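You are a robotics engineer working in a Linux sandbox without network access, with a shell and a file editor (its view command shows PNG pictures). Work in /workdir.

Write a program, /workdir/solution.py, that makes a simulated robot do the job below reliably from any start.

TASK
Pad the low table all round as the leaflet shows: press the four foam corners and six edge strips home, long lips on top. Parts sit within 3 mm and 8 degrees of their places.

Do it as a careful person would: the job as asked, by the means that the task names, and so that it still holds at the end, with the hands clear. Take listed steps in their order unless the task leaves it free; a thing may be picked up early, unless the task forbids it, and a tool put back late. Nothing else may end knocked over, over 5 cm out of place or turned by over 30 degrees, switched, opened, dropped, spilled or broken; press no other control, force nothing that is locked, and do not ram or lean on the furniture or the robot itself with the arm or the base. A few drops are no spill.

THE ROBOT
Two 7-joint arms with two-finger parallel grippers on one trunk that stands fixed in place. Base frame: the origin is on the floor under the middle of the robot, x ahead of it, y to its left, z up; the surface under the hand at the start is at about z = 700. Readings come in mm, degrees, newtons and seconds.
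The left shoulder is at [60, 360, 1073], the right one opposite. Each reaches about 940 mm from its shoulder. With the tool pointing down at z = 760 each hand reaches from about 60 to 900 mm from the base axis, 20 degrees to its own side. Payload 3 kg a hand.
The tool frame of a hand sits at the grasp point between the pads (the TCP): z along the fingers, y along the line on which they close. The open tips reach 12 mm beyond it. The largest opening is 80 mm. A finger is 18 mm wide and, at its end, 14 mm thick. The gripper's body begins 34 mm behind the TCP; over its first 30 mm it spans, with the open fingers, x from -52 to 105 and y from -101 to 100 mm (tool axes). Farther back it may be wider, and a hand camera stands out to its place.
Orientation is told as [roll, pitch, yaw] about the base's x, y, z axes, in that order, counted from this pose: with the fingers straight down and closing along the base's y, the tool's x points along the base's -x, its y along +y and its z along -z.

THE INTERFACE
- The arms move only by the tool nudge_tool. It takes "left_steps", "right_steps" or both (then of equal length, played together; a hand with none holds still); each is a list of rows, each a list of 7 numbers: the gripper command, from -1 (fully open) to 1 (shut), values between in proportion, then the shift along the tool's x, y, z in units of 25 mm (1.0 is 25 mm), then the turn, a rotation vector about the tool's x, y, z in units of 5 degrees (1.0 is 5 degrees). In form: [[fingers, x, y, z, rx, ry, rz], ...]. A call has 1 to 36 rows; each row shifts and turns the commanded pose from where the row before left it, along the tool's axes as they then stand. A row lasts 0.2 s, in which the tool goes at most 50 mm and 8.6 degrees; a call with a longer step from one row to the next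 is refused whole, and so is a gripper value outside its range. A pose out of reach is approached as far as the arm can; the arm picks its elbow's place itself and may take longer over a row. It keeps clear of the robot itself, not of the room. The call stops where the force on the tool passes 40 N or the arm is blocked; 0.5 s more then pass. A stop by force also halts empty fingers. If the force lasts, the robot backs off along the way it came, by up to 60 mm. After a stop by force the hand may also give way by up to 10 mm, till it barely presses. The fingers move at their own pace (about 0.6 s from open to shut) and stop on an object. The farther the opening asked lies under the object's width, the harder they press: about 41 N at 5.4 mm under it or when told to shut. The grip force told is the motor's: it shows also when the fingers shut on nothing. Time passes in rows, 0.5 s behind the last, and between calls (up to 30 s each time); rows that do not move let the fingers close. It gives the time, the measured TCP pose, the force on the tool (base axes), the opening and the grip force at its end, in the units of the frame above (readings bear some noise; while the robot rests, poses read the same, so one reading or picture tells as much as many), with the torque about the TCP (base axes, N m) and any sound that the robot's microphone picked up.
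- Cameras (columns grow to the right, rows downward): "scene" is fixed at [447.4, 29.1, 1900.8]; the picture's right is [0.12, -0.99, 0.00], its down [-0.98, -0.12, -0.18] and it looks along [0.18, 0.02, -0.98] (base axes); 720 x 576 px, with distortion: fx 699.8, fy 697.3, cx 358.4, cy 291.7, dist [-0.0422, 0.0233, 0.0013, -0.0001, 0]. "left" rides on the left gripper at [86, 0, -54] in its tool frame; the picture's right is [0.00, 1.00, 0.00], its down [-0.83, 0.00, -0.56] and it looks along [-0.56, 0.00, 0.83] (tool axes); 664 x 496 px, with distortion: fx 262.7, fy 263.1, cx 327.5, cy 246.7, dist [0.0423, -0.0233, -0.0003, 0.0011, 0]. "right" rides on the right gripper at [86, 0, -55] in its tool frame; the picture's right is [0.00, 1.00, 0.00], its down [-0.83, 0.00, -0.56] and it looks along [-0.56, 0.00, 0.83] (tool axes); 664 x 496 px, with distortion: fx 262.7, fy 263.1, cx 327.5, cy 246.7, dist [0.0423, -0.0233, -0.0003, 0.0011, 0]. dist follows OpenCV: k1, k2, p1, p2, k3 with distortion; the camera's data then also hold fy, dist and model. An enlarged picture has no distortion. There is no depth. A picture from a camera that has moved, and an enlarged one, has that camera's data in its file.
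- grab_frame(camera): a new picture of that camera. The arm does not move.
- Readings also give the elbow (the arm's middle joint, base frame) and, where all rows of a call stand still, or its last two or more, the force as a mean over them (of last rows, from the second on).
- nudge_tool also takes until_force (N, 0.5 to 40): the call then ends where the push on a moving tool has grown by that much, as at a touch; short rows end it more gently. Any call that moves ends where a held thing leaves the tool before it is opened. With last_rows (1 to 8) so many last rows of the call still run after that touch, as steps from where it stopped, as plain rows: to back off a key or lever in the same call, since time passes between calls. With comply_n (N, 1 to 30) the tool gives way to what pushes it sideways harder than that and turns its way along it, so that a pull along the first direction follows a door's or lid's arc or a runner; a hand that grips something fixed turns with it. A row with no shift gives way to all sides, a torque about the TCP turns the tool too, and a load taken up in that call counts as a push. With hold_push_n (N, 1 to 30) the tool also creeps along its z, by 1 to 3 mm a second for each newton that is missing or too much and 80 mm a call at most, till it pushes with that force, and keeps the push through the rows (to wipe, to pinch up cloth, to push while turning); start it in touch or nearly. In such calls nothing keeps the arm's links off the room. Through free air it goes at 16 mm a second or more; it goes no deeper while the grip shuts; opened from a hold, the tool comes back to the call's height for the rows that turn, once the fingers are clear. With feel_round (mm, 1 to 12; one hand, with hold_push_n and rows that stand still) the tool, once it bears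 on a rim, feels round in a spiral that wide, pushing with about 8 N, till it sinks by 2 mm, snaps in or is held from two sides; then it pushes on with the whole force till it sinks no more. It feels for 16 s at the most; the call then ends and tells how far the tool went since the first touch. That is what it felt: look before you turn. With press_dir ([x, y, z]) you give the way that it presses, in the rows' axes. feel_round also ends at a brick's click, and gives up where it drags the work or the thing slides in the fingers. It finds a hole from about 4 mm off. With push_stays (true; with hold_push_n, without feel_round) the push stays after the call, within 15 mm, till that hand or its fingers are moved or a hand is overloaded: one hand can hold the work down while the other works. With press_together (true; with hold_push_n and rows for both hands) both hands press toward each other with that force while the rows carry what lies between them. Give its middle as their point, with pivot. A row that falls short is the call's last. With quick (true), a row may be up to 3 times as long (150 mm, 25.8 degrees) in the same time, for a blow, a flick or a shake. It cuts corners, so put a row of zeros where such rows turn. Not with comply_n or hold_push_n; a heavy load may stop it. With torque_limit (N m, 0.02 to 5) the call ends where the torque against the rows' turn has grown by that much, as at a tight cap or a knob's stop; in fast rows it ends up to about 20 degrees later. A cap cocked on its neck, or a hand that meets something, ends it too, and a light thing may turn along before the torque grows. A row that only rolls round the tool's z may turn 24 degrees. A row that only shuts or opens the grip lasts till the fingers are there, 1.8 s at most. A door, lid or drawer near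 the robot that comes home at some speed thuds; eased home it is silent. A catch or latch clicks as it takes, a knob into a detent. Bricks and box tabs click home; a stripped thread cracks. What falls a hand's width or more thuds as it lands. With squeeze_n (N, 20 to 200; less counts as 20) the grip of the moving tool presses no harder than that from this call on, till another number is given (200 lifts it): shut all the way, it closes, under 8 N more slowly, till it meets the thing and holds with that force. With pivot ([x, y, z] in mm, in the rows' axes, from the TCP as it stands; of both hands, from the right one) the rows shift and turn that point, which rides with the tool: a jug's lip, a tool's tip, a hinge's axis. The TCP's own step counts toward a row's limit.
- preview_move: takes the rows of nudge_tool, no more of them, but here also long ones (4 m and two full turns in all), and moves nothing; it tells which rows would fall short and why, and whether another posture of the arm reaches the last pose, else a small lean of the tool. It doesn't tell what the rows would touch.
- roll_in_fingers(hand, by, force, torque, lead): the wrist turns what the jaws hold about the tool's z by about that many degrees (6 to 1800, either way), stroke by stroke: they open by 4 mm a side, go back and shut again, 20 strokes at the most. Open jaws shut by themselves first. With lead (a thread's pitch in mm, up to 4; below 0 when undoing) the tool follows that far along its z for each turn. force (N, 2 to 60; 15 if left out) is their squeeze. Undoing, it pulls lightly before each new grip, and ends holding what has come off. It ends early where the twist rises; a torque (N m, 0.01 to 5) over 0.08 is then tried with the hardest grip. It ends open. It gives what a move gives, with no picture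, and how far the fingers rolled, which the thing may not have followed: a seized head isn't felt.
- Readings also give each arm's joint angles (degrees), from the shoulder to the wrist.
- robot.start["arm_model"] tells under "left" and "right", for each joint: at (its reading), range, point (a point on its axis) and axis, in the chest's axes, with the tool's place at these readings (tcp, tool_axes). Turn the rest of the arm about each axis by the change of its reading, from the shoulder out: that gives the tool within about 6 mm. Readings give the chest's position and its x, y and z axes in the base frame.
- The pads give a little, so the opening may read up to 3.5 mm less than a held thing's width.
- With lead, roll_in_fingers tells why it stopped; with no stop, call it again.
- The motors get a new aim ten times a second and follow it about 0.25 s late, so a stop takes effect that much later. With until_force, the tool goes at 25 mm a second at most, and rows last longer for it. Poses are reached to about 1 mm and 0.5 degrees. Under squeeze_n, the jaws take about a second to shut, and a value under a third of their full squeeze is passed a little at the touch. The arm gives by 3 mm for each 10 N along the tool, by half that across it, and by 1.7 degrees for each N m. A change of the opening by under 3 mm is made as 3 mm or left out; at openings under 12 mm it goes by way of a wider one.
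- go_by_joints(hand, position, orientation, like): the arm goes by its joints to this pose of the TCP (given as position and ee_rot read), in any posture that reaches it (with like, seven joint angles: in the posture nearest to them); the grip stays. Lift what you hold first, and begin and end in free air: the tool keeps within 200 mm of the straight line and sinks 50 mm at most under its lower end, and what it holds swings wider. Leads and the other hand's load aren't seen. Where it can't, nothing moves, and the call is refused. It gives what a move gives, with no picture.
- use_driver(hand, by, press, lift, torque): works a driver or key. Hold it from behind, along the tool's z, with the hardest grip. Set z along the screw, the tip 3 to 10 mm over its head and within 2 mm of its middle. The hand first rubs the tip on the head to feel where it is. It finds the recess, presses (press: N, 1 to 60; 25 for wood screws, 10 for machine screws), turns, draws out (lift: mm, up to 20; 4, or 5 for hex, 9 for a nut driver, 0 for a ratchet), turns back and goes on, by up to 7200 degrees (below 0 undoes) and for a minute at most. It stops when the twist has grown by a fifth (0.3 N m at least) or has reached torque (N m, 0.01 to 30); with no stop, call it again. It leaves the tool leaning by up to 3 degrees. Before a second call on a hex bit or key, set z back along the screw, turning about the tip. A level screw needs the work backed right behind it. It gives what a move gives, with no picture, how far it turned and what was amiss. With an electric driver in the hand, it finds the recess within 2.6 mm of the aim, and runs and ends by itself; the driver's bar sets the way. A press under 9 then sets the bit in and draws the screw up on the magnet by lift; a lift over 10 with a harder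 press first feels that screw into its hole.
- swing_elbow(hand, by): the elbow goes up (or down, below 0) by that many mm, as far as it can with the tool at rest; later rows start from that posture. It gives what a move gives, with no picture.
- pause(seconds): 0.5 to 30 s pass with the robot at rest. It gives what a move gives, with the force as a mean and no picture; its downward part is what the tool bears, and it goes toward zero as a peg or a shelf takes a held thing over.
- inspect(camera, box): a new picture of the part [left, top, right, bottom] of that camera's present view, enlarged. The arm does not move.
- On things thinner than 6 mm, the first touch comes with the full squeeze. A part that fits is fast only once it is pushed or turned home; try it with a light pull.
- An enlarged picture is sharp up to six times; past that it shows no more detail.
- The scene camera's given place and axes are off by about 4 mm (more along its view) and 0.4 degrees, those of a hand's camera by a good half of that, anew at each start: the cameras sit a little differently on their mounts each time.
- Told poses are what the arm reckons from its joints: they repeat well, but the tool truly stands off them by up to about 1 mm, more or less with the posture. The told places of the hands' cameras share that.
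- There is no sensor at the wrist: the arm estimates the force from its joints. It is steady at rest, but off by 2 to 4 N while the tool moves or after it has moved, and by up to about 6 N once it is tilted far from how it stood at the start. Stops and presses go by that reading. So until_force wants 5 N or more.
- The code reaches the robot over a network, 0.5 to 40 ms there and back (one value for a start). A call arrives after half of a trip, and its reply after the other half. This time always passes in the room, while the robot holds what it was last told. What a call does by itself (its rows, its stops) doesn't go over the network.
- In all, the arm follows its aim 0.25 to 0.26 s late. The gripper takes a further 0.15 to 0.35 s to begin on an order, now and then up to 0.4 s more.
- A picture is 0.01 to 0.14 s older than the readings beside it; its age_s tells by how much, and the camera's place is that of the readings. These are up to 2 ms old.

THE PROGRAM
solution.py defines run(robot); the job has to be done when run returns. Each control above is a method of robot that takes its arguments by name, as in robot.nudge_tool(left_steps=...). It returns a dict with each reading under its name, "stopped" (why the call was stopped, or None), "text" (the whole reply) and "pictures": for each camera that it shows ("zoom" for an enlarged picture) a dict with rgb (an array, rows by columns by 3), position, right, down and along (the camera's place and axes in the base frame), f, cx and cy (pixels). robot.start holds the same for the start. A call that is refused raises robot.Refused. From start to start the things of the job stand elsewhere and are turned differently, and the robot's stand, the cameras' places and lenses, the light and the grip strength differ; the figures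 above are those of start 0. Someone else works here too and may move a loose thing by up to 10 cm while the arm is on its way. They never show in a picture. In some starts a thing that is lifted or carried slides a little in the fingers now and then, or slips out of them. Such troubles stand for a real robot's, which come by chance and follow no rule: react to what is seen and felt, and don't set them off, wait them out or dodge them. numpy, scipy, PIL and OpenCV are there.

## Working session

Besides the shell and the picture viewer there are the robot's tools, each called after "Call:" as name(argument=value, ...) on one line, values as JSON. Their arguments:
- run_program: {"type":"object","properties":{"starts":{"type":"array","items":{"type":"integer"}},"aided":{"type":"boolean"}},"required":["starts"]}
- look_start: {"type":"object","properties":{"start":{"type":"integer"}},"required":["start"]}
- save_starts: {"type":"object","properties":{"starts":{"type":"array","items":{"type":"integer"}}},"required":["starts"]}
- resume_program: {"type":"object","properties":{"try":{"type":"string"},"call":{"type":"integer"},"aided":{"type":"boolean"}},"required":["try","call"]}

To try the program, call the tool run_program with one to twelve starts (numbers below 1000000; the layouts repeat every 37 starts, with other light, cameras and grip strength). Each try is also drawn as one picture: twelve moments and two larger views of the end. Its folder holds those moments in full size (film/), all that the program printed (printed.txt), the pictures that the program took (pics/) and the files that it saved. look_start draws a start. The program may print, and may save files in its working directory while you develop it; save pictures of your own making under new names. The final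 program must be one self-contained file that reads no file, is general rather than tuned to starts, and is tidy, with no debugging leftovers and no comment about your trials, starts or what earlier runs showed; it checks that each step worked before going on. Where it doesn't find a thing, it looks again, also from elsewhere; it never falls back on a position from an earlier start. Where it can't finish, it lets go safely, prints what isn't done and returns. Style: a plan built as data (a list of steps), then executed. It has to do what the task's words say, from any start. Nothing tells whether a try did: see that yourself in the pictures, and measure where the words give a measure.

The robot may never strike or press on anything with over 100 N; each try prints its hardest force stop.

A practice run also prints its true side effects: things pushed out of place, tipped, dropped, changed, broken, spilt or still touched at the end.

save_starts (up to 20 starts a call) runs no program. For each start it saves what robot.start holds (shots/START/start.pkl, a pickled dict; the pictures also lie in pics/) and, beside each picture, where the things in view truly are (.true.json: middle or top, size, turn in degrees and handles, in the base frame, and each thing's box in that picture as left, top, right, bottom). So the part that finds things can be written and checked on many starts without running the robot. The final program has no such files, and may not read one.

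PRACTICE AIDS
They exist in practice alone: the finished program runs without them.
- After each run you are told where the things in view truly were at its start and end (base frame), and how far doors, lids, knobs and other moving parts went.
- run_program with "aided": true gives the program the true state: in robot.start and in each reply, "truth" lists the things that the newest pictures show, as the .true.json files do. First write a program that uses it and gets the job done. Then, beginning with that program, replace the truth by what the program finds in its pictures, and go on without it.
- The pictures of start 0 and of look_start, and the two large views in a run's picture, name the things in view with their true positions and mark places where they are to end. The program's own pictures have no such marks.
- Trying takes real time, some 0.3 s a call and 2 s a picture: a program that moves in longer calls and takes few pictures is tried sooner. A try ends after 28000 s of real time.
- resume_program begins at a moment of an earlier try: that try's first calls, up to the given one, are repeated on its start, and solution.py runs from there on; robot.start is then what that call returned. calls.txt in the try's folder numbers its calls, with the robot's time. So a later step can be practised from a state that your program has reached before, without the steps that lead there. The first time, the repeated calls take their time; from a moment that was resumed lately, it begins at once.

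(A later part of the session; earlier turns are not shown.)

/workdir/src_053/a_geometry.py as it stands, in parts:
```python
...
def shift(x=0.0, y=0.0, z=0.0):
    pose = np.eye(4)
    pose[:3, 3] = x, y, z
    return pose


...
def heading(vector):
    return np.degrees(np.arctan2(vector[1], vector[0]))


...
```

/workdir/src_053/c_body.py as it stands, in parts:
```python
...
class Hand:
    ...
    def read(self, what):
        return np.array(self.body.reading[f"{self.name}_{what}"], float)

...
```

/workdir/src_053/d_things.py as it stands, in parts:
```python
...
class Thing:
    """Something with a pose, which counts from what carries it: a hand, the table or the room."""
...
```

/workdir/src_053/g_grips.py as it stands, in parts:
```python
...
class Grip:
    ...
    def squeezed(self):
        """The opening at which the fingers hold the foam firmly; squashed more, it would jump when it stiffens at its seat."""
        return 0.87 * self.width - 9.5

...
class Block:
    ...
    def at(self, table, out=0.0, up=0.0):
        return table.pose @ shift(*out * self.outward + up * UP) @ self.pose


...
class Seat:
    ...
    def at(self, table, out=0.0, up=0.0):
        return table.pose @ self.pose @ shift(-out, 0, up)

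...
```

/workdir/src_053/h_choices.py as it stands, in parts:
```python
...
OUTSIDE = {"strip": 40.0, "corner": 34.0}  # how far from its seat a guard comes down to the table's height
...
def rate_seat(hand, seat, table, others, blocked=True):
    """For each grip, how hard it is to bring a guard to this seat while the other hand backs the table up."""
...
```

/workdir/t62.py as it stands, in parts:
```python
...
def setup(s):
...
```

```bash
cd /workdir && python3 t72.py 048 049 050 053; cat t62.py | head -40
```

```text
048_start10 strip push r3 [626.6 297.3 866.7] ('34.0', '17.1', '0.1')  failed
048_start10 strip push r6 [670.1 181.4 864.1] ('31.7', '14.9', '-2.3')  failed
048_start24 strip lineup r1 [747.9  23.  880.8] ('25.0', '8.3', '5.2')  DONE
048_start25 corner lineup r4 [791.4   8.5 902.3] ('47.7', '8.6', '1.2') thud DONE
048_start26 strip push r3 [621.6 186.6 867.8] ('33.7', '19.9', '-0.8')  failed
048_start30 corner lineup r5 [318.3 239.4 863.1] ('47.2', '7.8', '0.7') thud failed
048 soft corner force [ 6.7  7.7  8.9  9.5 10.3]
049_start10 corner lineup r6 [726.6 309.2 881.8] ('48.2', '9.9', '5.6') thud DONE
049_start51 corner lineup r1 [-0.9, -0.3, 2.0] ('48.1', '10.5', '2.9')  failed
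049_start51 corner lineup r3 [ 363.9 -128.7  894. ] ('48.1', '10.5', '2.9')  failed
049 soft corner force [ 7.1  7.8  8.7  9.7 11.2]
050_start113 corner lineup r2 [627.6 -96.2 950.6] ('55.4', '2.4', '2.1')  failed
050_start51 strip lineup r2 [ 451.9 -229.7  869.8] ('25.2', '8.1', '4.6')  DONE
050_start72 strip lineup r3 [447.1 177.5 852.6] ('33.0', '15.8', '-2.2') thud DONE
050 soft corner force [2.7 3.6 4.  4.2 4.8]
053_start100 corner lineup r8 [702.1 251.1 906.5] ('50.7', '6.9', '0.6') thud DONE
053_start119 corner lineup r8 [ 378.  -239.9  883.5] ('50.9', '5.2', '3.7')  DONE
053_start120 strip lineup r1 [665.9 -73.8 869.5] ('25.2', '10.9', '5.6') thud DONE
053_start128 strip lineup r3 [701.2 -20.2 868. ] ('33.0', '21.5', '4.2')  failed
053_start128 corner lineup r6 [315.   65.4 857.6] ('51.2', '4.8', '1.6') thud failed
053 soft corner force [4.5 5.1 5.6 6.2 6.9]
# decision chain for a dropped guard
from off import *
import sys,time
def setup(s):
    tb,G,b=layout(s); job=Job(b.robot); room=job.room; room.table=tb; room.guards=G; job.home=tb.pose
    room.fixtures=[Thing('leaflet',shift(G[4].pose[0,3]+80,G[0].pose[1,3]-335,715))]
    job.moves=[]
    def carry(goal):
        assert best_bearing(job.hands,tb.pose,goal,job.filled,room.fixtures)[1] is not None
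        job.moves.append((*np.round((goal-tb.pose)[:2,3]).astype(int).tolist(),round(wrap(heading(goal[:,0])-heading(tb.pose[:,0])))))
        for g in job.loose:
            if on_top(tb,g.pose): g.pose=goal@inverse(tb.pose)@g.pose
        tb.pose=goal
    job.carry_table=carry; job.bring_within_reach(); return job
rng=np.random.default_rng(int(sys.argv[1]))
for s in map(int,sys.argv[2:]):
    job=setup(s); room=job.room; tb=room.table; P=tb.pose; G0=list(room.guards)
    for trial in range(6):
        kind=sys.argv[1][0]=='9' and 'corner' or ('corner','strip')[trial%2]; k=5 if kind=='corner' else 9; tb.pose=P; job.moves=[]
        job.filled={se:Thing(se.kind,se.pose,tb) for se in job.seats[:k]}
        rest=[Thing(g.kind,g.pose) for g in G0[2:6]] if kind=='corner' else []
        room.guards=list(job.filled.values())+rest
        while True:
            att=[shift(),turn('x',180),turn('y',70)][2 if sys.argv[1][0]=='9' else rng.integers(3)] if kind=='corner' else turn('y',rng.choice([0,64,-86,-118,-170]))
            g=Thing(kind,turn('z',rng.uniform(0,360))@att); low=apply(g.pose,g.solid.points)[:,2].min()
            a=rng.uniform(0,2*np.pi); edge=np.clip(np.array([np.cos(a),np.sin(a)])*400,-TOP_SIZE[:2]/2-40,TOP_SIZE[:2]/2+40)
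            p=apply(P,np.r_[edge+rng.normal(0,55,2),0]); g.pose=shift(p[0],p[1],715-low)@g.pose
            if p[0]>330 and room_for(spread_over(g.pose,g.solid.points),room.fixtures+rest)[0]>0: break
        room.guards.append(g); seat=job.seats[k]; t0=time.time(); out=[]
        job.examine=lambda *a:(None,True); job.pick=lambda h,gg,grip,v: out.append(f'{h.name[0]}{(GRIPS[kind]+HOLDS[kind]).index(grip)}')
        where=(g.pose[:2,3].round().tolist(),apply(inverse(P),g.pose[:3,3])[:2].round().tolist(),round(g.pose[2,2],1))
        try:
            for _ in range(3):
                gg,rel=job.fetch(seat)
                if not rel: break
                gg.pose=spots_on(tb,kind,[t for t in room.things if t is not gg])[1]
        except Trouble as e: out.append('FAIL')
        print(s,kind,*where,job.moves[1:] if 0 else job.moves,out,round(time.time()-t0),flush=True)
```

```bash
cd /workdir && sed -i 's/return 0.87 \* self.width - 9.5/return 0.77 * self.width - 6.3/' src/g_grips.py && ./mk.sh hook.py && cat > t73.py <<'EOF'
from off import *
import sys,time
exec(open('t62.py').read().split('rng=')[0].split('import sys,time')[1])
for s in map(int,sys.argv[1:]):
    try: t0=time.time(); job=setup(s)
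    except Exception as e: print(s,'skip',repr(e)[:60]); continue
    tb=job.table; xs=sorted(round(se.at(tb,OUTSIDE[se.kind])[0,3]) for se in job.seats)[:3]
    out=[]
    for dx in (0,25,50):
        there=Thing('table',shift(dx)@tb.pose)
        out.append(round(max(min(rate_seat(h,se,there,job.room.fixtures).min() for h in job.hands) for se in job.seats),1))
    print(s,'home',job.home[:2,3].round(),round(heading(job.home[:,0])),job.moves,'nearest',xs,'worst seat at +0,+25,+50',[float(o) for o in out],round(time.time()-t0),flush=True)
EOF
(timeout 560 python3 t73.py $(seq 0 17) > o1.txt 2>&1 & timeout 560 python3 t73.py $(seq 18 36) > o2.txt 2>&1; wait); cat o1.txt o2.txt
```

```text
0 home [609.  77.] -1 [(-65, 0, 23)] nearest [305, 331, 405] worst seat at +0,+25,+50 [1.0, 1.4, inf] 18
1 home [583.  67.] 8 [(-35, 0, 12)] nearest [310, 332, 402] worst seat at +0,+25,+50 [0.8, 1.4, inf] 23
2 home [678.  41.] 91 [(-125, 0, 0)] nearest [393, 395, 416] worst seat at +0,+25,+50 [0.4, 0.6, 0.8] 37
3 home [652.  85.] -175 [(-95, -67, 23)] nearest [314, 354, 421] worst seat at +0,+25,+50 [0.5, 1.1, 1.5] 50
4 home [546.  28.] 170 [(0, 0, 23)] nearest [317, 322, 377] worst seat at +0,+25,+50 [0.7, 0.8, inf] 13
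5 home [660.  80.] -90 [(-155, 0, 0)] nearest [346, 346, 371] worst seat at +0,+25,+50 [0.6, 0.4, 0.6] 45
6 home [560. -14.] 4 [(0, 0, 23)] nearest [317, 356, 425] worst seat at +0,+25,+50 [0.8, 1.2, inf] 13
7 home [609. -53.] -18 [(-65, 0, 0)] nearest [309, 326, 391] worst seat at +0,+25,+50 [0.6, 0.7, 1.1] 34
8 home [607. -32.] 94 [(-95, 0, 0)] nearest [348, 358, 364] worst seat at +0,+25,+50 [0.3, 0.4, 0.7] 31
9 home [617.  47.] -173 [(-65, 0, 12)] nearest [315, 335, 403] worst seat at +0,+25,+50 [0.7, 0.8, inf] 27
10 home [650. 153.] -8 [(-95, 0, 12)] nearest [326, 342, 361] worst seat at +0,+25,+50 [0.9, inf, inf] 34
11 home [557.  68.] -173 [(0, 0, 12)] nearest [320, 340, 408] worst seat at +0,+25,+50 [0.7, 1.2, inf] 16
12 home [605. 126.] -9 [(-35, -28, 23)] nearest [340, 347, 404] worst seat at +0,+25,+50 [1.5, inf, inf] 31
13 home [577.  43.] 171 [(-35, 0, 12)] nearest [313, 331, 345] worst seat at +0,+25,+50 [0.5, inf, inf] 16
14 home [710. -20.] -90 [(-155, 0, -23)] nearest [352, 381, 436] worst seat at +0,+25,+50 [0.6, 1.1, 1.2] 34
15 home [637. -66.] -180 [(-95, 44, -23)] nearest [302, 331, 406] worst seat at +0,+25,+50 [0.5, 1.1, 1.3] 28
16 home [560.  87.] -16 [(0, 0, -23)] nearest [317, 382, 405] worst seat at +0,+25,+50 [0.8, 2.9, inf] 20
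17 home [637.  66.] -171 [(-95, 0, 12)] nearest [304, 328, 399] worst seat at +0,+25,+50 [0.7, 1.1, 2.0] 39
18 home [594.  46.] 14 [(-35, 0, 12)] nearest [317, 353, 426] worst seat at +0,+25,+50 [0.6, 2.0, inf] 16
19 home [556.  26.] 160 [(0, 0, -23)] nearest [315, 388, 396] worst seat at +0,+25,+50 [0.8, inf, inf] 12
20 home [688.  24.] 98 [(-125, 0, 23)] nearest [343, 390, 445] worst seat at +0,+25,+50 [0.3, 1.1, 1.1] 43
21 home [606.   1.] 179 [(-65, 0, -23)] nearest [300, 331, 409] worst seat at +0,+25,+50 [0.6, 1.2, 1.2] 17
22 home [547.  56.] 18 [] nearest [312, 329, 394] worst seat at +0,+25,+50 [0.7, 1.3, inf] 15
23 home [660.  30.] -90 [(-125, 0, 0)] nearest [376, 376, 401] worst seat at +0,+25,+50 [0.4, 0.6, 1.0] 39
24 home [652.  20.] -168 [(-125, -42, -12)] nearest [298, 323, 323] worst seat at +0,+25,+50 [0.5, inf, inf] 30
25 home [661.  76.] 150 [(-95, 0, -23)] nearest [336, 397, 428] worst seat at +0,+25,+50 [0.8, 1.2, inf] 29
26 home [532. 159.] -179 [(0, -101, 12)] nearest [303, 308, 363] worst seat at +0,+25,+50 [0.6, 0.6, 0.9] 18
27 home [626. 193.] -5 [(-65, -95, 23)] nearest [326, 343, 408] worst seat at +0,+25,+50 [1.7, inf, inf] 35
28 home [570.  72.] 85 [(-35, 0, 12)] nearest [368, 377, 385] worst seat at +0,+25,+50 [0.3, 0.4, 0.6] 22
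29 home [608. 128.] -92 [(-65, -30, 12)] nearest [374, 376, 398] worst seat at +0,+25,+50 [0.5, 0.5, 0.5] 67
30 home [669. 262.] -179 [(-125, -124, 12)] nearest [315, 320, 375] worst seat at +0,+25,+50 [1.3, inf, inf] 53
31 home [655. 149.] -168 [(-95, -51, 23)] nearest [316, 372, 411] worst seat at +0,+25,+50 [0.6, 1.2, 2.7] 50
32 home [692. 174.] -11 [(-155, -36, 23)] nearest [310, 313, 365] worst seat at +0,+25,+50 [1.2, inf, inf] 65
33 home [629. -70.] 174 [(-95, 48, -12)] nearest [299, 316, 381] worst seat at +0,+25,+50 [0.6, 0.9, 1.0] 34
```

```bash
cd /workdir && ls && cat mk.sh && wc -l src/* && awk 'length>130 {print FILENAME": "FNR": "length}' src/*
```

```text
base.py
body.py
br.sh
dev.py
e1.py
e10.py
e11.py
e2.py
e3.py
e4.py
e5.py
e6.py
e7.py
e8.py
e9.py
ed.py
hook.py
inhand.sh
last.sh
lib.py
lib_old.py
mk.sh
o1.txt
o2.txt
off.py
pics
res.py
restore.py
runs
sheet.py
shots
show.sh
solution.py
src
src_025
src_027
src_030
src_035
src_039
src_040
src_048
src_049
src_050
src_053
start0
t1.py
t10.py
t11.py
t12.py
t12a.txt
t12b.txt
t13.py
t14.py
t15.py
t16.py
t17.py
t18.py
t19.py
t2.py
t20.py
t21.py
t22.py
t23.py
t24.py
t25.py
t26.py
t27.py
t28.py
t29.py
t3.py
t30.py
t31.py
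t32.py
t33.py
t34.py
t35.py
t36.py
t37.py
t38.py
t39.py
t4.py
t40.py
t41.py
t5.py
t50.py
t51.py
t52.py
t53.py
t54.py
t55.py
t56.py
t57.py
t58.py
t59.py
t6.py
t60.py
t61.py
t62.py
t63.py
t64.py
t65.py
t66.py
t67.py
t68.py
t7.py
t70.py
t71.py
t72.py
t73.py
t8.py
t9.py
tools.py
x1.py
x10.py
x11.py
x12.py
x13.py
x2.py
x3.py
x4.py
x5.py
x6.py
x7.py
x8.py
x9.py
#!/bin/bash
# usage: mk.sh [extra files]  -> lib.py from src, solution.py = lib + extras
cd /workdir; cat src/*.py > lib.py; cat lib.py "$@" > solution.py; python3 -c "import ast;ast.parse(open('solution.py').read())"
    78 src/a_geometry.py
   136 src/b_arms.py
   159 src/c_body.py
   115 src/d_things.py
   237 src/e_sight.py
    77 src/ee_search.py
    99 src/f_routes.py
   191 src/g_grips.py
   301 src/h_choices.py
   104 src/i_room.py
   749 src/j_job.py
  2246 total
src/h_choices.py: 168: 133
src/i_room.py: 74: 132
src/i_room.py: 88: 136
```

```bash
cd /workdir && cat src/j_job.py
```

```text
# ---------------------------------------------------------------- the job

# Places for the left hand's camera (mirrored for the right one), with the hand's yaw and pitch.
LOOKOUTS = [((600, 350, 1220), 0, 24), ((740, 480, 1130), -80, 14), ((520, 250, 1200), -50, 40),
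            ((480, 430, 1120), -30, 5)]
LIP_OVER = {"strip": 18.0, "corner": 23.0}  # how far out the long lip lies over the top, the short one not yet under it
ASIDES = (-45, 45, -100, 100, -170, 170, -240, 240, -310, 310)  # how far to the side the table may be carried at a time
FIRMEST_PUSH = 30.0
ATTEMPTS = 12  # for each step of the plan
PLAIN = {"strip": 0.96, "corner": 0.8}  # the share of its outline that fits when it is plain how a guard lies
HOOKED = 8.0  # this near to its seat a guard hangs on the edge by itself


def lookout(hand, eye, yaw, pitch):
    side = hand.arm.side
    return shift(*np.multiply(eye, (1, side, 1))) @ turn("z", yaw * side) @ turn("y", pitch) @ FINGERS_DOWN @ shift(-86, 0, 54)


class Job:
    def __init__(self, robot):
        self.body = Body(robot)
        self.hands = self.body.hands
        self.room = Room(self.body)
        self.seats = leaflet()
        self.filled = {}
        self.hooked = {}
        self.block = None
        self.home = None

    @property
    def table(self):
        return self.room.table

    @property
    def loose(self):
        return self.room.carried_by(None)

    @property
    def held(self):
        return next((guard for guard in self.room.guards if guard.carrier in self.hands), None)

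    @property
    def open_seats(self):
        return [seat for seat in self.seats if seat not in self.filled]

    # ---- getting about

    def check(self, arrived):
        if not arrived:
            raise Trouble(self.body.last_stop)

    def move(self, hand, *poses, **options):
        self.check(hand.go(*poses, **options))

    def try_travel(self, hand, goal):
        """Takes the hand to the goal if there is a free way, and tells whether there was."""
        cruise = self.table.pose[2, 3] + 95 if self.table else BENCH + 400
        way = plan_route(hand, goal, cruise, self.room.things)
        if way is not None:
            self.check(hand.follow(way))
        return way is not None

    def travel(self, hand, goal):
        for in_the_way in (self.body.other(hand), hand):
            if self.try_travel(hand, goal):
                return
            self.park(in_the_way)
        if not self.try_travel(hand, goal):
            raise Trouble(f"the {hand.name} hand has no free way")

    def park(self, hand):
        """Takes the hand out to its own side, with the elbow up."""
        side = hand.arm.side
        goal = shift(560, 500 * side, 1080) @ turn("z", -65 * side) @ FINGERS_DOWN
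        if not self.try_travel(hand, goal):
            self.move(hand, raised(hand.pose, np.clip(goal[2, 3] - hand.pose[2, 3], 0, 180)))
        joints = hand.arm.reach(goal)[0][0]
        if np.abs(hand.joints - joints).max() > np.radians(25):
            self.check(hand.go_by_joints(goal, joints))

    # ---- looking round

    def look_round(self, places):
        """Takes pictures from one lookout after the other until the table and all guards are found."""
        views = []
        for place in places:
            for hand in self.hands:
                hand.asked = hand.asked if self.room.carried_by(hand) else 80
                self.travel(hand, lookout(hand, *place))
            views += [self.room.look(hand) for hand in self.hands]
            yield views

    def survey(self):
        for views in self.look_round(LOOKOUTS):
            for view in views[-2:]:
                view.learn_cast()
            if self.room.find_table(views):
                break
        else:
            raise Trouble("the table is nowhere to be seen")
        views = views + [self.align(hand) for hand in self.hands]
        mounts = {camera: (0.3,) * 6 for camera in self.room.cameras.values()}
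        fit({self.table: (10, 10, 10, 4, 4, 4), **mounts}, views, self.room.things)
        self.home = self.table.pose
        self.room.find_guards(views)
        fit({**{thing: (5, 5, 5, 1.5, 1.5, 3) for thing in [self.table, *self.loose]}, **mounts}, views, self.room.things, (4, 2))
        if any(map(self.room.missing, WANTED)):
            self.search()
        self.room.turn_strips_alike()
        self.room.keep_off_leaflet()

    def align(self, hand):
        """Shows the camera its own open fingers against the table's top."""
        for pose in backdrop_poses(hand, self.table)[:3]:
            self.travel(hand, pose)
            view = self.room.look(hand)
            aligned = align_camera(view)
            self.park(hand)
            if aligned:
                return view
            view.camera.pose = shift()
        raise Trouble(f"the {hand.name} camera does not see its own fingers")

    def search(self):
        """Finds the table and the loose guards anew."""
        for views in self.look_round(LOOKOUTS):
            if self.room.find_table(views):
                for guard in self.loose:
                    if not self.room.refit(guard, views, (3, 3, 3, 1, 1, 3), (6, 3, 2)):
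                        self.room.guards.remove(guard)
                for seat in self.open_seats[:1]:
                    self.check_seat(seat, views)
                self.room.find_guards(views)
                if len(views) > 2:
                    self.room.find_guards(views, any_attitude=True)
                if not any(map(self.room.missing, WANTED)):
                    return

    def check_seat(self, seat, views):
        """Sees whether a guard that has left the fingers has stayed on the edge."""
        if seat.tried and seat not in self.hooked and self.room.missing(seat.kind):
            guard = Thing(seat.kind, seat.pose, self.table, seat.tried[-1][1])
            self.room.guards.append(guard)
            if self.room.refit(guard, views, (4, 4, 3, 4, 8, 4), (6, 3, 2)) and self.hangs(guard, seat):
                self.hooked[seat], seat.pressed = guard, False
            else:
                self.room.guards.remove(guard)

    # ---- carrying the table

    def carry_table(self, goal):
        """Lifts the table between both hands and sets it down at the goal."""
        poses = best_bearing(self.hands, self.table.pose, goal, self.filled, self.room.fixtures)[1]
        if poses is None:
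            raise Trouble("the hands cannot carry the table there")
        for hand, pose in zip(self.hands, poses):
            hand.asked = 70
            self.travel(hand, raised(backed_off(pose, 20), 70))
        self.follow_table([self.room.look(hand) for hand in self.hands], 8)
        for hand, pose in zip(self.hands, poses):
            self.move(hand, backed_off(pose, 20), step=8, until_force=12)
        unloaded = [hand.force for hand in self.hands]
        try:
            self.both([backed_off(pose, -1.5) for pose in poses], step=3)
            if min((hand.force - free) @ outward(hand.pose) for hand, free in zip(self.hands, unloaded)) < 4:
                raise Trouble("the hands have not met the table's edges")
            self.lift_across(goal)
        finally:
            for hand in self.hands:
                self.move(hand, backed_off(hand.pose, 25), step=3)
            for hand in self.hands:
                self.move(hand, raised(hand.pose, 35), step=5, until_force=6)
                self.move(hand, raised(hand.pose, 95))
        self.follow_table([self.room.look(hand) for hand in self.hands], 30)

    def lift_across(self, goal):
        before, level = self.table.pose, self.hands[0].pose[2, 3]
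        try:
            self.both([raised(hand.pose, 55) for hand in self.hands], step=5)
            for guard in self.loose:
                guard.pose = goal @ inverse(before) @ guard.pose if on_top(self.table, guard.pose) else guard.pose
            self.table.pose = goal
            self.both([goal @ inverse(before) @ hand.pose for hand in self.hands], step=8, pivot=before)
        finally:
            self.lower(self.hands[0].pose[2, 3] - level + 16)

    def lower(self, by):
        """Lowers the hands that bear the table, at most until one of them comes down on its top."""
        goals = {hand: raised(hand.pose, -by) for hand in self.hands}
        for _ in range(3):
            ways = {hand: [between(hand.pose, goal, (k + 1) / 18) for k in range(18)] for hand, goal in goals.items()}
            if self.body.play(ways, until_force=13):
                break

    def both(self, goals, step, pivot=shift()):
        """Moves both hands at once to their goals, turning about the pivot."""
        count = int(np.ceil(max(gap(hand.pose, goal)[0] for hand, goal in zip(self.hands, goals)) / step))
        ways = {hand: [between(pivot, goal @ inverse(hand.pose) @ pivot, (k + 1) / count) @ inverse(pivot) @ hand.pose
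                       for k in range(count)] for hand, goal in zip(self.hands, goals)}
        self.check(self.body.play(ways))
        if max(gap(hand.pose, goal)[0] for hand, goal in zip(self.hands, goals)) > 10:
            raise Trouble("the hands have fallen short")

    def move_table(self, asides):
        """Carries the table to where the work goes best, and tells whether that is a new place."""
        goal = best_work_place(self.hands, self.open_seats, self.filled, self.loose, self.table, self.room.fixtures, asides)
        elsewhere = max(gap(goal, self.table.pose)) > 1
        if elsewhere:
            self.carry_table(goal)
        return elsewhere

    def bring_within_reach(self):
        sides = [guard.pose[1, 3] for guard in self.loose]
        off_centre = 0.4 * (min(sides) + max(sides)) - self.table.pose[1, 3]
        self.move_table([off_centre * (abs(off_centre) > 25)])

    def put_table_back(self):
        if not self.open_seats and out_of_place(self.table.pose, self.home):
            yaw = wrap(heading(self.home[:, 0]) - heading(self.table.pose[:, 0]))
            self.carry_table(moved(self.table.pose, (self.home - self.table.pose)[:3, 3] * (1, 1, 0), yaw))
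            if out_of_place(self.table.pose, self.home):
                raise Trouble("the table is not back in its place")

    # ---- taking a guard

    def choose(self, seat):
        """The hand, the guard and the grip for this seat, and whether the guard is set down on the way; or None."""
        fixed = [thing for thing in self.room.things if thing not in self.loose]
        now = {(hand, guard): rate_pick(hand, guard, self.room.things) + RELAY * (not on_top(self.table, guard.pose))
               for hand, guard in itertools.product(self.hands, self.loose)}
        later = {pair: rate_pick(*pair, fixed) for pair in now}
        cost, *choice = share_out(self.hands, self.open_seats, self.loose, self.table, self.room.fixtures,
                                  lambda each, *pair: (now if each is seat else later)[pair])[0]
        if cost < OUT_OF_QUESTION:
            return choice
        return self.choose_hold([guard for guard in self.loose if guard.kind == seat.kind
                                 and all(np.isinf(now[hand, guard]).all() for hand in self.hands)])

    def choose_hold(self, guards):
        """Like choose, for standing one of these guards on the table's top."""
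        for guard in sorted(guards, key=lambda each: not on_top(self.table, each.pose)):
            found = best_hold(self.hands, guard, self.table, self.room.things)
            if found:
                return found[0], guard, found[1], True
        return None

    def close_ups(self, hand, guard, grip):
        """Pictures of the guard from the camera's side of the grip, and then from the opposite side."""
        tool, strip = guard.pose @ grip.pose, guard.kind == "strip"
        options = list(itertools.product((70, 35, 0) if strip else [0], (0, 20, -20), (0, 25)))
        reached = False
        for yaw in heading(tool[:, 1]) + np.array([-90, 90]):
            poses = [shift(*guard.pose[:3, 3] + 145 * UP) @ turn("z", yaw) @ shift(-beyond) @ turn("x", lean)
                     @ turn("y", pitch) @ FINGERS_DOWN for beyond, lean, pitch in options]
            poses = [pose for pose, cost in zip(poses, ease(hand, poses, self.room.things, 80)[1]) if cost < 0.7]
            if poses and self.try_travel(hand, poses[0]):
                reached = True
                yield self.room.look(hand)
        if not reached:
            yield self.room.look(hand)

    def examine(self, hand, guard, grip):
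        """Looks at the guard until it is plain how it lies; returns a picture, and whether it lies as was thought."""
        self.travel(hand, raised(guard.pose @ grip.pose, 135))
        views, found = [], []
        for view in self.close_ups(hand, guard, grip):
            views.append(view)
            fits = self.room.identify(guard.kind, guard.pose, [view], instead_of=guard)
            found += fits
            if fits and fits[0][0] > PLAIN[guard.kind] and all(fits[0][0] > share + 0.08 for share, _ in fits[1:]):
                break
        if all(share < 0.8 for share, _ in found):
            found += self.room.identify(guard.kind, guard.pose, views, instead_of=guard, any_attitude=True)
        if not found:
            self.room.guards.remove(guard)
            raise Trouble(f"the {guard.kind} is not where it was")
        before = guard.pose
        guard.pose = max(found, key=lambda each: each[0] + 0.04 * (gap(each[1].pose, before)[1] < 25))[1].pose
        return views[0], gap(guard.pose, before)[1] < 25

    def make_way(self, seat):
        """Like choose, but moves the table if need be; a guard that seems out of reach as it lies is counted as upright."""
        guards = [guard for guard in self.loose if guard.kind == seat.kind]
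        choice = guards and self.choose(seat)
        if guards and not choice and self.move_table(ASIDES):
            choice = self.choose(seat)
        choice = choice or self.choose_hold([guard for guard in guards if not on_top(self.table, guard.pose)])
        if not choice and not all(guard.upright for guard in guards):
            for guard in guards:
                guard.pose = self.room.levelled(guard.pose)
            return self.make_way(seat)
        return choice

    def fetch(self, seat):
        """Lifts a guard for this seat; returns it, and whether it has to be set down on the way."""
        for _ in range(5):
            choice = self.make_way(seat)
            if not choice:
                break
            hand, guard, grip, relayed = choice
            hand.asked = grip.opening
            view, as_thought = self.examine(hand, guard, grip)
            if as_thought:
                self.pick(hand, guard, grip, view)
                return guard, relayed
        raise Trouble(f"no {seat.kind} can be brought there")

    def pick(self, hand, guard, grip, view):
        if gap(hand.pose, guard.pose @ grip.pose)[1] > 45:
            self.travel(hand, raised(guard.pose @ grip.pose, 135))
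< truncated lines 313-416 >
...es, and the other hand over the opposite edge."""
        backer = self.body.other(worker)
        block = self.best_block(backer, seat.blocks, worker.arm.reach(poses)[0])
        backer.asked = block.opening
        places = [(backer, block.at(self.table, 8, HOVER)), (worker, poses[-1])]
        for first, second in (places, places[::-1]):
            self.travel(*first)
            if self.try_travel(*second):
                break
            self.park(first[0])
        else:
            raise Trouble("the hands are in each other's way")
        return block, self.look_with_both(worker, 20)

    def look_with_both(self, worker, within):
        """Finds the table and what the working hand holds; returns that hand's picture."""
        views = [self.room.look(self.body.other(worker)), self.room.look(worker)]
        for guard in self.room.carried_by(worker):
            self.check_grip(guard, views[1])
        self.follow_table(views, within)
        return views[1]

    def start_backing(self, hand, block):
        """Sets the fingers behind the edge, so that the table cannot slide away from a push."""
        self.block = hand, block
        self.move(hand, block.at(self.table, 8, 35))
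        self.move(hand, block.at(self.table, 8), block.at(self.table, 2), step=5, until_force=10)
        hand.settle(block.at(self.table))

    def stop_backing(self):
        (hand, block), self.block = self.block, None
        self.move(hand, shift(*8 * self.table.pose[:3, :3] @ block.outward) @ hand.pose, step=4)
        self.move(hand, raised(hand.pose, HOVER))

    def follow_table(self, views, within):
        before = self.table.pose
        if not self.room.find_table(views) or gap(before, self.table.pose)[0] > within:
            raise Trouble("the table is not where it was")

    def look_at_seat(self, guard, seat, views):
        """Adds a picture to those taken on the way to the seat, and corrects the grip and the table's pose."""
        views.append(self.room.look(guard.carrier))
        self.check_grip(guard, views[-1])
        if not self.room.refit(self.table, views, (4, 4, 1.5, 0.5, 0.5, 1.5), focus=seat.at(self.table)[:3, 3]):
            raise Trouble("the table has moved")

    def stop_at(self, guard, seat, views, out, aside=0.0):
        """Holds the guard this far outside its seat and just over the table's top, and looks."""
        if finger_gap(guard) < -3.5:
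            raise Trouble(f"the {seat.kind} has tipped in the fingers")
        pose = self.aim(guard, seat, out, max(2.5, 1.5 - finger_gap(guard)), aside)
        if guard.carrier.go(pose, step=5, until_force=10):
            guard.carrier.settle(pose, until_force=10)
        self.look_at_seat(guard, seat, views)

    def line_up(self, guard, seat, view, aside):
        """Brings the long lip over the table's top, correcting by a picture at each stop; returns how far aside.

        A strip whose end rides up on a neighbour pivots in the fingers; it is then tried a little farther from that one.
        """
        outside, views = OUTSIDE[seat.kind], [view]
        self.move(guard.carrier, self.aim(guard, seat, outside, 30), step=12, until_force=10)
        self.look_at_seat(guard, seat, views)
        self.stop_at(guard, seat, views, outside, aside)
        for step in (2.0, 1.5, 1.0, 0.7):
            self.stop_at(guard, seat, views, outside - 11, aside)
            before = guard.pose
            self.stop_at(guard, seat, views, LIP_OVER[seat.kind], aside)
            pivot = np.degrees(untwist(inverse(before) @ guard.pose)[3])
            if seat.kind == "corner" or abs(pivot) < 2:
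                break
            aside = self.off_seat(guard, seat)[1] - np.sign(pivot) * step
        return aside

    def rest_on_top(self, hand, goal):
        """Lowers the long lip until it bears lightly on the table's top."""
        free, up = hand.force, self.table.pose[:3, 2]
        hand.go(goal, step=1, until_force=10)
        for _ in range(5):
            if (hand.force - free) @ up > 4.5:
                break
            hand.go(shift(*-up) @ hand.pose)
        hand.go(shift(*0.3 * max((hand.force - free) @ up - 3.5, 0) * up) @ hand.pose)
        return free

    def push_home(self, hand, goal, way, free):
        """Pushes to the goal and on, until a snap is heard or the push is firm."""
        hand.go(shift(*((goal - hand.pose)[:3, 3] @ way - 9) * way) @ hand.pose, step=1.5, until_force=12)
        for _ in range(32):
            far = (hand.pose - goal)[:3, 3] @ way > 18
            if self.body.snaps or far or hand.lost_hold() or (free - hand.force) @ way > FIRMEST_PUSH:
                break
            hand.go(shift(*1.5 * way) @ hand.pose, step=0.8)
        hand.give_way(free)

    @property
    def snapped(self):
        return self.body.snaps > 0

    @property
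    def popped(self):
        return self.body.snaps < 0

    def bring_to(self, seat):
        """Brings a guard, firmly held, over the seat; returns it, the other hand's block and a picture."""
        for _ in range(4):
            guard, relayed = self.fetch(seat)
            if not relayed:
                seat.tried.append((guard.carrier, guard.grip))
                block, view = self.take_places(guard.carrier, [self.aim(guard, seat, *stop) for stop in stops_at(seat)], seat)
                if not slid(guard):
                    return guard, block, view
            self.set_down(guard)
        raise Trouble(f"the {seat.kind} keeps sliding in the fingers")

    def push_on(self, guard, seat, view, aside):
        aside = self.line_up(guard, seat, view, aside)
        free = self.rest_on_top(guard.carrier, self.aim(guard, seat, LIP_OVER[seat.kind], 0, aside))
        self.push_home(guard.carrier, self.aim(guard, seat, 0, 0), seat.at(self.table)[:3, 0], free)

    def off_seat(self, guard, seat):
        return apply(inverse(seat.at(self.table)), guard.place[:3, 3])

    def hangs(self, guard, seat, within=HOOKED):
        return np.linalg.norm(self.off_seat(guard, seat)) < within

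    def draw_back(self, guard, seat):
        """Draws the guard off the edge; returns a picture taken from there."""
        hand, way = guard.carrier, seat.at(self.table)[:3, 0]
        hand.go(shift(*((self.aim(guard, seat, OUTSIDE[seat.kind], 0) - hand.pose)[:3, 3] @ way) * way) @ hand.pose, step=3)
        return self.look_with_both(hand, 80)

    def offer(self, seat):
        """Pushes a guard onto the table's edge and lets go of it."""
        guard, block, view = self.bring_to(seat)
        hand, aside = guard.carrier, 0.0
        for _ in range(3):
            self.start_backing(self.body.other(hand), block)
            try:
                self.push_on(guard, seat, view, aside)
            except Trouble as trouble:
                print(f"{seat.name}: {trouble}")
            if self.snapped or hand.lost_hold():
                break
            self.stop_backing()
            self.look_with_both(hand, 80)
            depth, along, _ = self.off_seat(guard, seat)
            if seat.neighbour and depth > -3:
                aside += seat.neighbour * np.clip(-seat.neighbour * along, 2, 5)
            elif self.hangs(guard, seat):
                break
            elif seat.kind == "strip":
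                aside -= np.clip(along, -4, 4)
            view = self.draw_back(guard, seat)
            if self.hangs(guard, seat):
                break
            if self.popped:
                raise Trouble("a guard has popped off")
            if slid(guard):
                raise Trouble(f"the {seat.kind} has slid in the fingers")
        else:
            raise Trouble(f"the {seat.kind} does not go onto the edge")
        self.leave_on_edge(guard, seat)

    def leave_on_edge(self, guard, seat):
        self.hooked[seat], seat.pressed = guard, False
        self.let_go(guard, self.table, inverse(self.table.pose) @ guard.place)
        self.note_snap(seat)
        if seat in self.hooked:
            self.find_hooked(seat, [self.room.look(seat.worker)])

    def note_snap(self, seat):
        if self.snapped:
            self.body.snaps -= 1
            self.filled[seat] = self.hooked.pop(seat)
            self.filled[seat].pose = seat.pose

    def find_hooked(self, seat, views):
        guard = self.hooked[seat]
        if not self.room.refit(guard, views, (6, 4, 3, 4, 8, 4)) or not self.hangs(guard, seat, 2 * HOOKED):
            self.room.guards.remove(self.hooked.pop(seat))
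            raise Trouble(f"the {seat.kind} has come off the edge")

    def press(self, seat, hand):
        """Presses a guard that hangs on the edge home with the empty fingers."""
        presses = blocks_behind(seat.kind, seat.pose, table_with(Thing("table", shift()), [*seat.earlier, seat]))
        if self.block:
            self.stop_backing()
        press = self.best_block(hand, presses, [self.body.other(hand).joints])
        hand.asked = press.opening
        block, view = self.take_places(hand, [press.at(self.table), press.at(self.table, 20, HOVER)], seat)
        self.find_hooked(seat, [view])
        self.start_backing(self.body.other(hand), block)
        self.move(hand, press.at(self.table, 20, 35))
        self.move(hand, press.at(self.table, 20), step=5, until_force=10)
        way = seat.at(self.table)[:3, 0]
        self.push_home(hand, press.at(self.table, -1.2), way, hand.force)
        self.note_snap(seat)
        self.move(hand, shift(*-10 * way) @ hand.pose, step=4)
        self.move(hand, raised(hand.pose, HOVER))
        if seat in self.hooked:
            raise Trouble(f"the {seat.kind} has not snapped on")

    def take_off(self, seat, hand):
        """Takes back a guard that hangs on the edge but does not snap on, and stands it on the table's top."""
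        guard = self.hooked[seat]
        hand.asked = guard.grip.opening
        self.take_places(hand, [guard.place @ guard.grip.pose, raised(guard.place @ guard.grip.pose, HOVER)], seat)
        self.move(hand, raised(guard.place @ guard.grip.pose, 40))
        self.find_hooked(seat, [self.room.look(hand)])
        in_hand = self.close_on(hand, guard, guard.grip, raised(guard.place @ guard.grip.pose, 22))
        guard.carrier, guard.pose = hand, in_hand
        del self.hooked[seat]
        if not self.snapped:
            self.draw_back(guard, seat)
        if self.snapped or self.hangs(guard, seat):
            self.leave_on_edge(guard, seat)
        else:
            self.set_down(guard)

    def fill(self, seat):
        for hand in self.hands:
            if abs(np.degrees(hand.joints[2])) > 35 and not self.room.carried_by(hand):
                self.park(hand)
        if seat in self.hooked:
            self.note_snap(seat)
        if seat in self.hooked and seat.pressed:
            seat.pressed = False
            self.take_off(seat, seat.worker)
        if seat not in self.filled and seat not in self.hooked and not self.popped:
            self.offer(seat)
        if seat in self.hooked and not self.popped:
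            seat.pressed = True
            self.press(seat, seat.worker)
        if self.block:
            self.stop_backing()
        if self.popped:
            raise Trouble("a guard has popped off")
        self.look_with_both(seat.worker, 40)

    def pad(self, seat):
        """Puts a guard on this seat, and first on any earlier one from which the guard has come off again."""
        for each in self.seats[:self.seats.index(seat) + 1]:
            if each not in self.filled:
                self.fill(each)

    def check_padding(self):
        """Looks whether the guards still sit on their seats; one that does not counts as hanging there or as lost."""
        unseen = list(self.filled)
        for views in self.look_round(LOOKOUTS):
            self.follow_table(views, 40)
            unseen = [seat for seat in unseen if not self.room.refit(self.filled[seat], views, (1,) * 6, (3, 2))]
            if not unseen:
                break
        self.body.snaps = max(self.body.snaps, 0)
        off = {seat: self.filled.pop(seat) for seat in unseen if self.room.in_sight(self.filled[seat], views)}
        for seat, guard in off.items():
            seat.come_after([*self.filled, *self.hooked])
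            if self.room.refit(guard, views, (6, 6, 3, 4, 8, 4)) and self.hangs(guard, seat, 2 * HOOKED):
                self.hooked[seat], seat.pressed = guard, False
            else:
                self.room.guards.remove(guard)

    def look_over(self):
        self.pad(self.seats[-1])
        self.put_table_back()
        self.check_padding()
        if self.open_seats:
            raise Trouble("not in place: " + ", ".join(seat.name for seat in self.open_seats))

    # ---- ending a step that went wrong, and the job

    def free_hands(self):
        if self.block:
            self.stop_backing()
        if self.held and self.snapped:
            self.leave_on_edge(self.held, self.open_seats[0])
        for hand in self.hands:
            if hand.lost_hold():
                hand.open_to(80)
                self.room.guards = [guard for guard in self.room.guards if guard.carrier is not hand]
        if self.held:
            self.set_down(self.held)

    def recover(self):
        self.free_hands()
        if self.popped:
            self.check_padding()
        if self.table:
            self.search()

    def lay_on_top(self):
        """Lays a guard that cannot be stood upright on the table's top as it is held."""
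        guard = self.held
        if guard:
            hand = guard.carrier
            over_middle = shift(*(self.table.pose - guard.place)[:3, 3]) @ hand.pose
            self.travel(hand, raised(over_middle, 120))
            hand.go(raised(over_middle, 15), step=5, until_force=6)
            self.let_go(guard, None, guard.place)

    def give_up(self):
        for step in (self.free_hands, self.lay_on_top, self.withdraw):
            try:
                step()
            except Trouble as trouble:
                print(f"while giving up: {trouble}")

    def withdraw(self):
        for hand in self.hands:
            self.park(hand)


def run(robot):
    job = Job(robot)
    plan = [("find the table and the guards", job.survey, ()),
            ("bring the table within reach", job.bring_within_reach, ()),
            *((f"press on {seat.name}", job.pad, (seat,)) for seat in job.seats),
            ("put the table back", job.put_table_back, ()),
            ("look the padding over", job.look_over, ()),
            ("take the hands away", job.withdraw, ())]
    for number, (what, step, arguments) in enumerate(plan):
        for attempt in range(ATTEMPTS):
            try:
                if attempt:
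                    job.recover()
                step(*arguments)
                break
            except Trouble as trouble:
                print(f"{what}: {trouble}")
        else:
            job.give_up()
            print("Not done:", "; ".join(what for what, *_ in plan[number:]))
            return
```

```bash
cd /workdir && sed -n 166,170p src/h_choices.py; echo ...; sed -n 72,76p src/i_room.py; echo ...; sed -n 86,90p src/i_room.py; grep -n "truth\|open(\|pickle\|imwrite\|\.save" src/*.py; diff -r src src_053; head -30 src/a_geometry.py; cat hook.py | head -60
```

```text
            onward = plan_handover(hand, hold, guard.kind, table, others)[0]
        if np.isinf(onward):
            onward = 8 + rate_spots(hand, slanted(spots, guard.kind, hold.pose, hold.opening), hold.pose, others).min(initial=np.inf)
        best = min(best, (cost + onward, (hand, hold)), key=lambda each: each[0])
    return best[1]
...
                    if self.missing(kind) and (plane is ground or on_top(self.table, pose)):
                        found = self.identify(kind, pose, views, any_attitude=any_attitude)
                        self.guards += [guard for _, guard in sorted(found, key=lambda each: -each[0] - 0.25 * each[1].upright)[:1]]

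    def identify(self, kind, pose, views, instead_of=None, any_attitude=False):
...
            guard, tilt = Thing(kind, start), 12 if any_attitude else 4
            share, count = fit({guard: (12, 12, 12, tilt, tilt, 12)}, views, others + [guard], (8, 4, 2))
            alone = room_for(spread_over(guard.pose, 0.7 * guard.solid.points), [each for each in others if each in self.guards])[0] > 0
            if share > 0.62 and count >= 25 and alone:
                found.append((share, guard))
diff -r src/g_grips.py src_053/g_grips.py
20c20
<         return 0.77 * self.width - 6.3
---
>         return 0.87 * self.width - 9.5
"""Pads a low table with four foam corners and six foam edge strips.

Lengths are in mm, angles in degrees, forces in N; poses are 4 x 4 matrices.
A guard's frame has its origin in the middle of its bounding box, x towards
the mouth of its slot and z towards its long lip.  The table's frame lies in
the middle of its top, x along the long sides and z up.
"""
import itertools
from dataclasses import dataclass, field

import cv2
import numpy as np
from scipy.optimize import least_squares, linear_sum_assignment
from scipy.spatial import ConvexHull
from scipy.spatial.distance import cdist
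from scipy.spatial.transform import Rotation

UP = np.array([0.0, 0.0, 1.0])


# ---------------------------------------------------------------- poses

def shift(x=0.0, y=0.0, z=0.0):
    pose = np.eye(4)
    pose[:3, 3] = x, y, z
    return pose


def turn(axis, degrees):
    if isinstance(axis, str):


# ---- dev hooks
import pickle, traceback
np.set_printoptions(precision=1, suppress=True, linewidth=220)
LOG = open('log.txt', 'w'); REC = []; JOB = []
def log(*a): print(*[np.round(x, 2) if isinstance(x, (float, np.floating)) else x for x in a], file=LOG, flush=True)
def six(p):
    t = untwist(p); return np.r_[t[:3], np.degrees(t[3:])]
def nameof(c): return None if c is None else getattr(c, 'name', 'table')
def truth_of(b, thing):
    c = [t for t in b.reading.get('truth', []) if thing.kind in t['name'] and 'size' in t and ('foam' in t['name'] or thing.kind == 'table')]
    if not c: return ''
    p = apply(thing.place, (0, 0, -67.2) if thing.kind == 'table' else (0, 0, 0))
    t = min(c, key=lambda t: np.linalg.norm(t['centre'] - p))
    yaw = heading(thing.place[:, 1 if thing.kind != 'table' else 0])
    return f"err {(p - t['centre']) @ thing.place[:3, :3]} dyaw {(yaw - t['yaw'] + 90) % 180 - 90:.1f} tilt {np.degrees(np.arccos(thing.place[2, 2])):.1f}/{t['tilt']}"
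_call = Body.call
def call(self, control, **k):
    self.n = getattr(self, 'n', 0) + 1
    r = _call(self, control, **k)
    heard = [l for l in r['text'].splitlines() if l.startswith('heard')]
    if control == 'go_by_joints': log(f'    #{self.n} by joints', np.array(r[k['hand'] + '_joint angles']), r['time'])
    if r['stopped'] or heard: log(f'    #{self.n}', (r['stopped'] or '')[:110], heard, r['left_ft_force'], r['right_ft_force'], *[(np.array(r[h.name + '_position'])) for h in self.hands if h.squeezing and 'left the' in (r['stopped'] or '')])
    return r
Body.call = call
_look = Room.look
def look(self, hand):
    v = _look(self, hand); v.n = self.body.n
    REC.append(dict(n=v.n, hand=hand.name, reading={k: x for k, x in self.body.reading.items() if k not in ('pictures', 'text')},
                    things=[(t.kind, t.pose, nameof(t.carrier), t.grip and (t.grip.pose, t.grip.width, t.grip.opening)) for t in self.things],
                    cams={h.name: (c.pose, c.cast) for h, c in self.cameras.items()}, asked={h.name: h.asked for h in self.body.hands}, home=JOB[0].home if JOB else None))
    return v
Room.look = look
_fit = fit; LAST = [None]; SHARES = []
def fit(*a, **k):
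    LAST[0] = _fit(*a, **k); SHARES.append(LAST[0][0]); return LAST[0]
_refit = Room.refit
def refit(self, thing, views, *a, **k):
    p = thing.pose; ok = _refit(self, thing, views, *a, **k)
    log(f'  #{self.body.n} fit', thing.kind, nameof(thing.carrier), 'ok' if ok else 'FAIL', f'{LAST[0][0]:.2f} {LAST[0][1]}', 'moved', six(inverse(p) @ thing.pose), truth_of(self.body, thing),
        f'open {thing.carrier.opening:.1f} {thing.carrier.read("gripper_force"):.1f}N gap {finger_gap(thing):.1f}' if isinstance(thing.carrier, Hand) else '')
    return ok
Room.refit = refit
def trace(name, after=None):
    f = getattr(Job, name)
    def g(self, *a, **k):
        if not JOB: JOB.append(self)
        if not after: log(f'#{getattr(self.body, "n", 0)} t={self.body.reading["time"]:.0f}', name, *[getattr(x, 'name', '') for x in a])
        try: r = f(self, *a, **k)
        except Trouble as e: log('  TROUBLE in', name, str(e)[:150]); raise
        if after: log(f'  #{self.body.n}', name, *after(self, r, *a))
        return r
    setattr(Job, name, g)
for n in ('survey', 'search', 'bring_within_reach', 'put_table_back', 'look_over', 'pad', 'recover', 'withdraw', 'park', 'set_down', 'press', 'take_off', 'draw_back', 'hand_over', 'move_table', 'carry_table'): trace(n)
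trace('survey', lambda j, r: [six(c.pose) for c in j.room.cameras.values()] + [len(j.loose), j.table.pose[:3, 3], truth_of(j.body, j.table)])
trace('choose', lambda j, r, s: r and [r[0].name, r[1].pose[:3, 3], 'grip', (GRIPS[s.kind] + HOLDS[s.kind]).index(r[2]), 'RELAY' * int(r[3])] or ['NONE'])
trace('take_places', lambda j, r, w, p, s: ['block', s.blocks.index(r[0]), truth_of(j.body, j.table)])
trace('examine', lambda j, r, h, g, grip: [r[1], truth_of(j.body, g), *SHARES[-2 * len(ROLLS[g.kind]):]])
trace('both', lambda j, r, *a: [h.force for h in j.hands] + [truth_of(j.body, j.table)])
```

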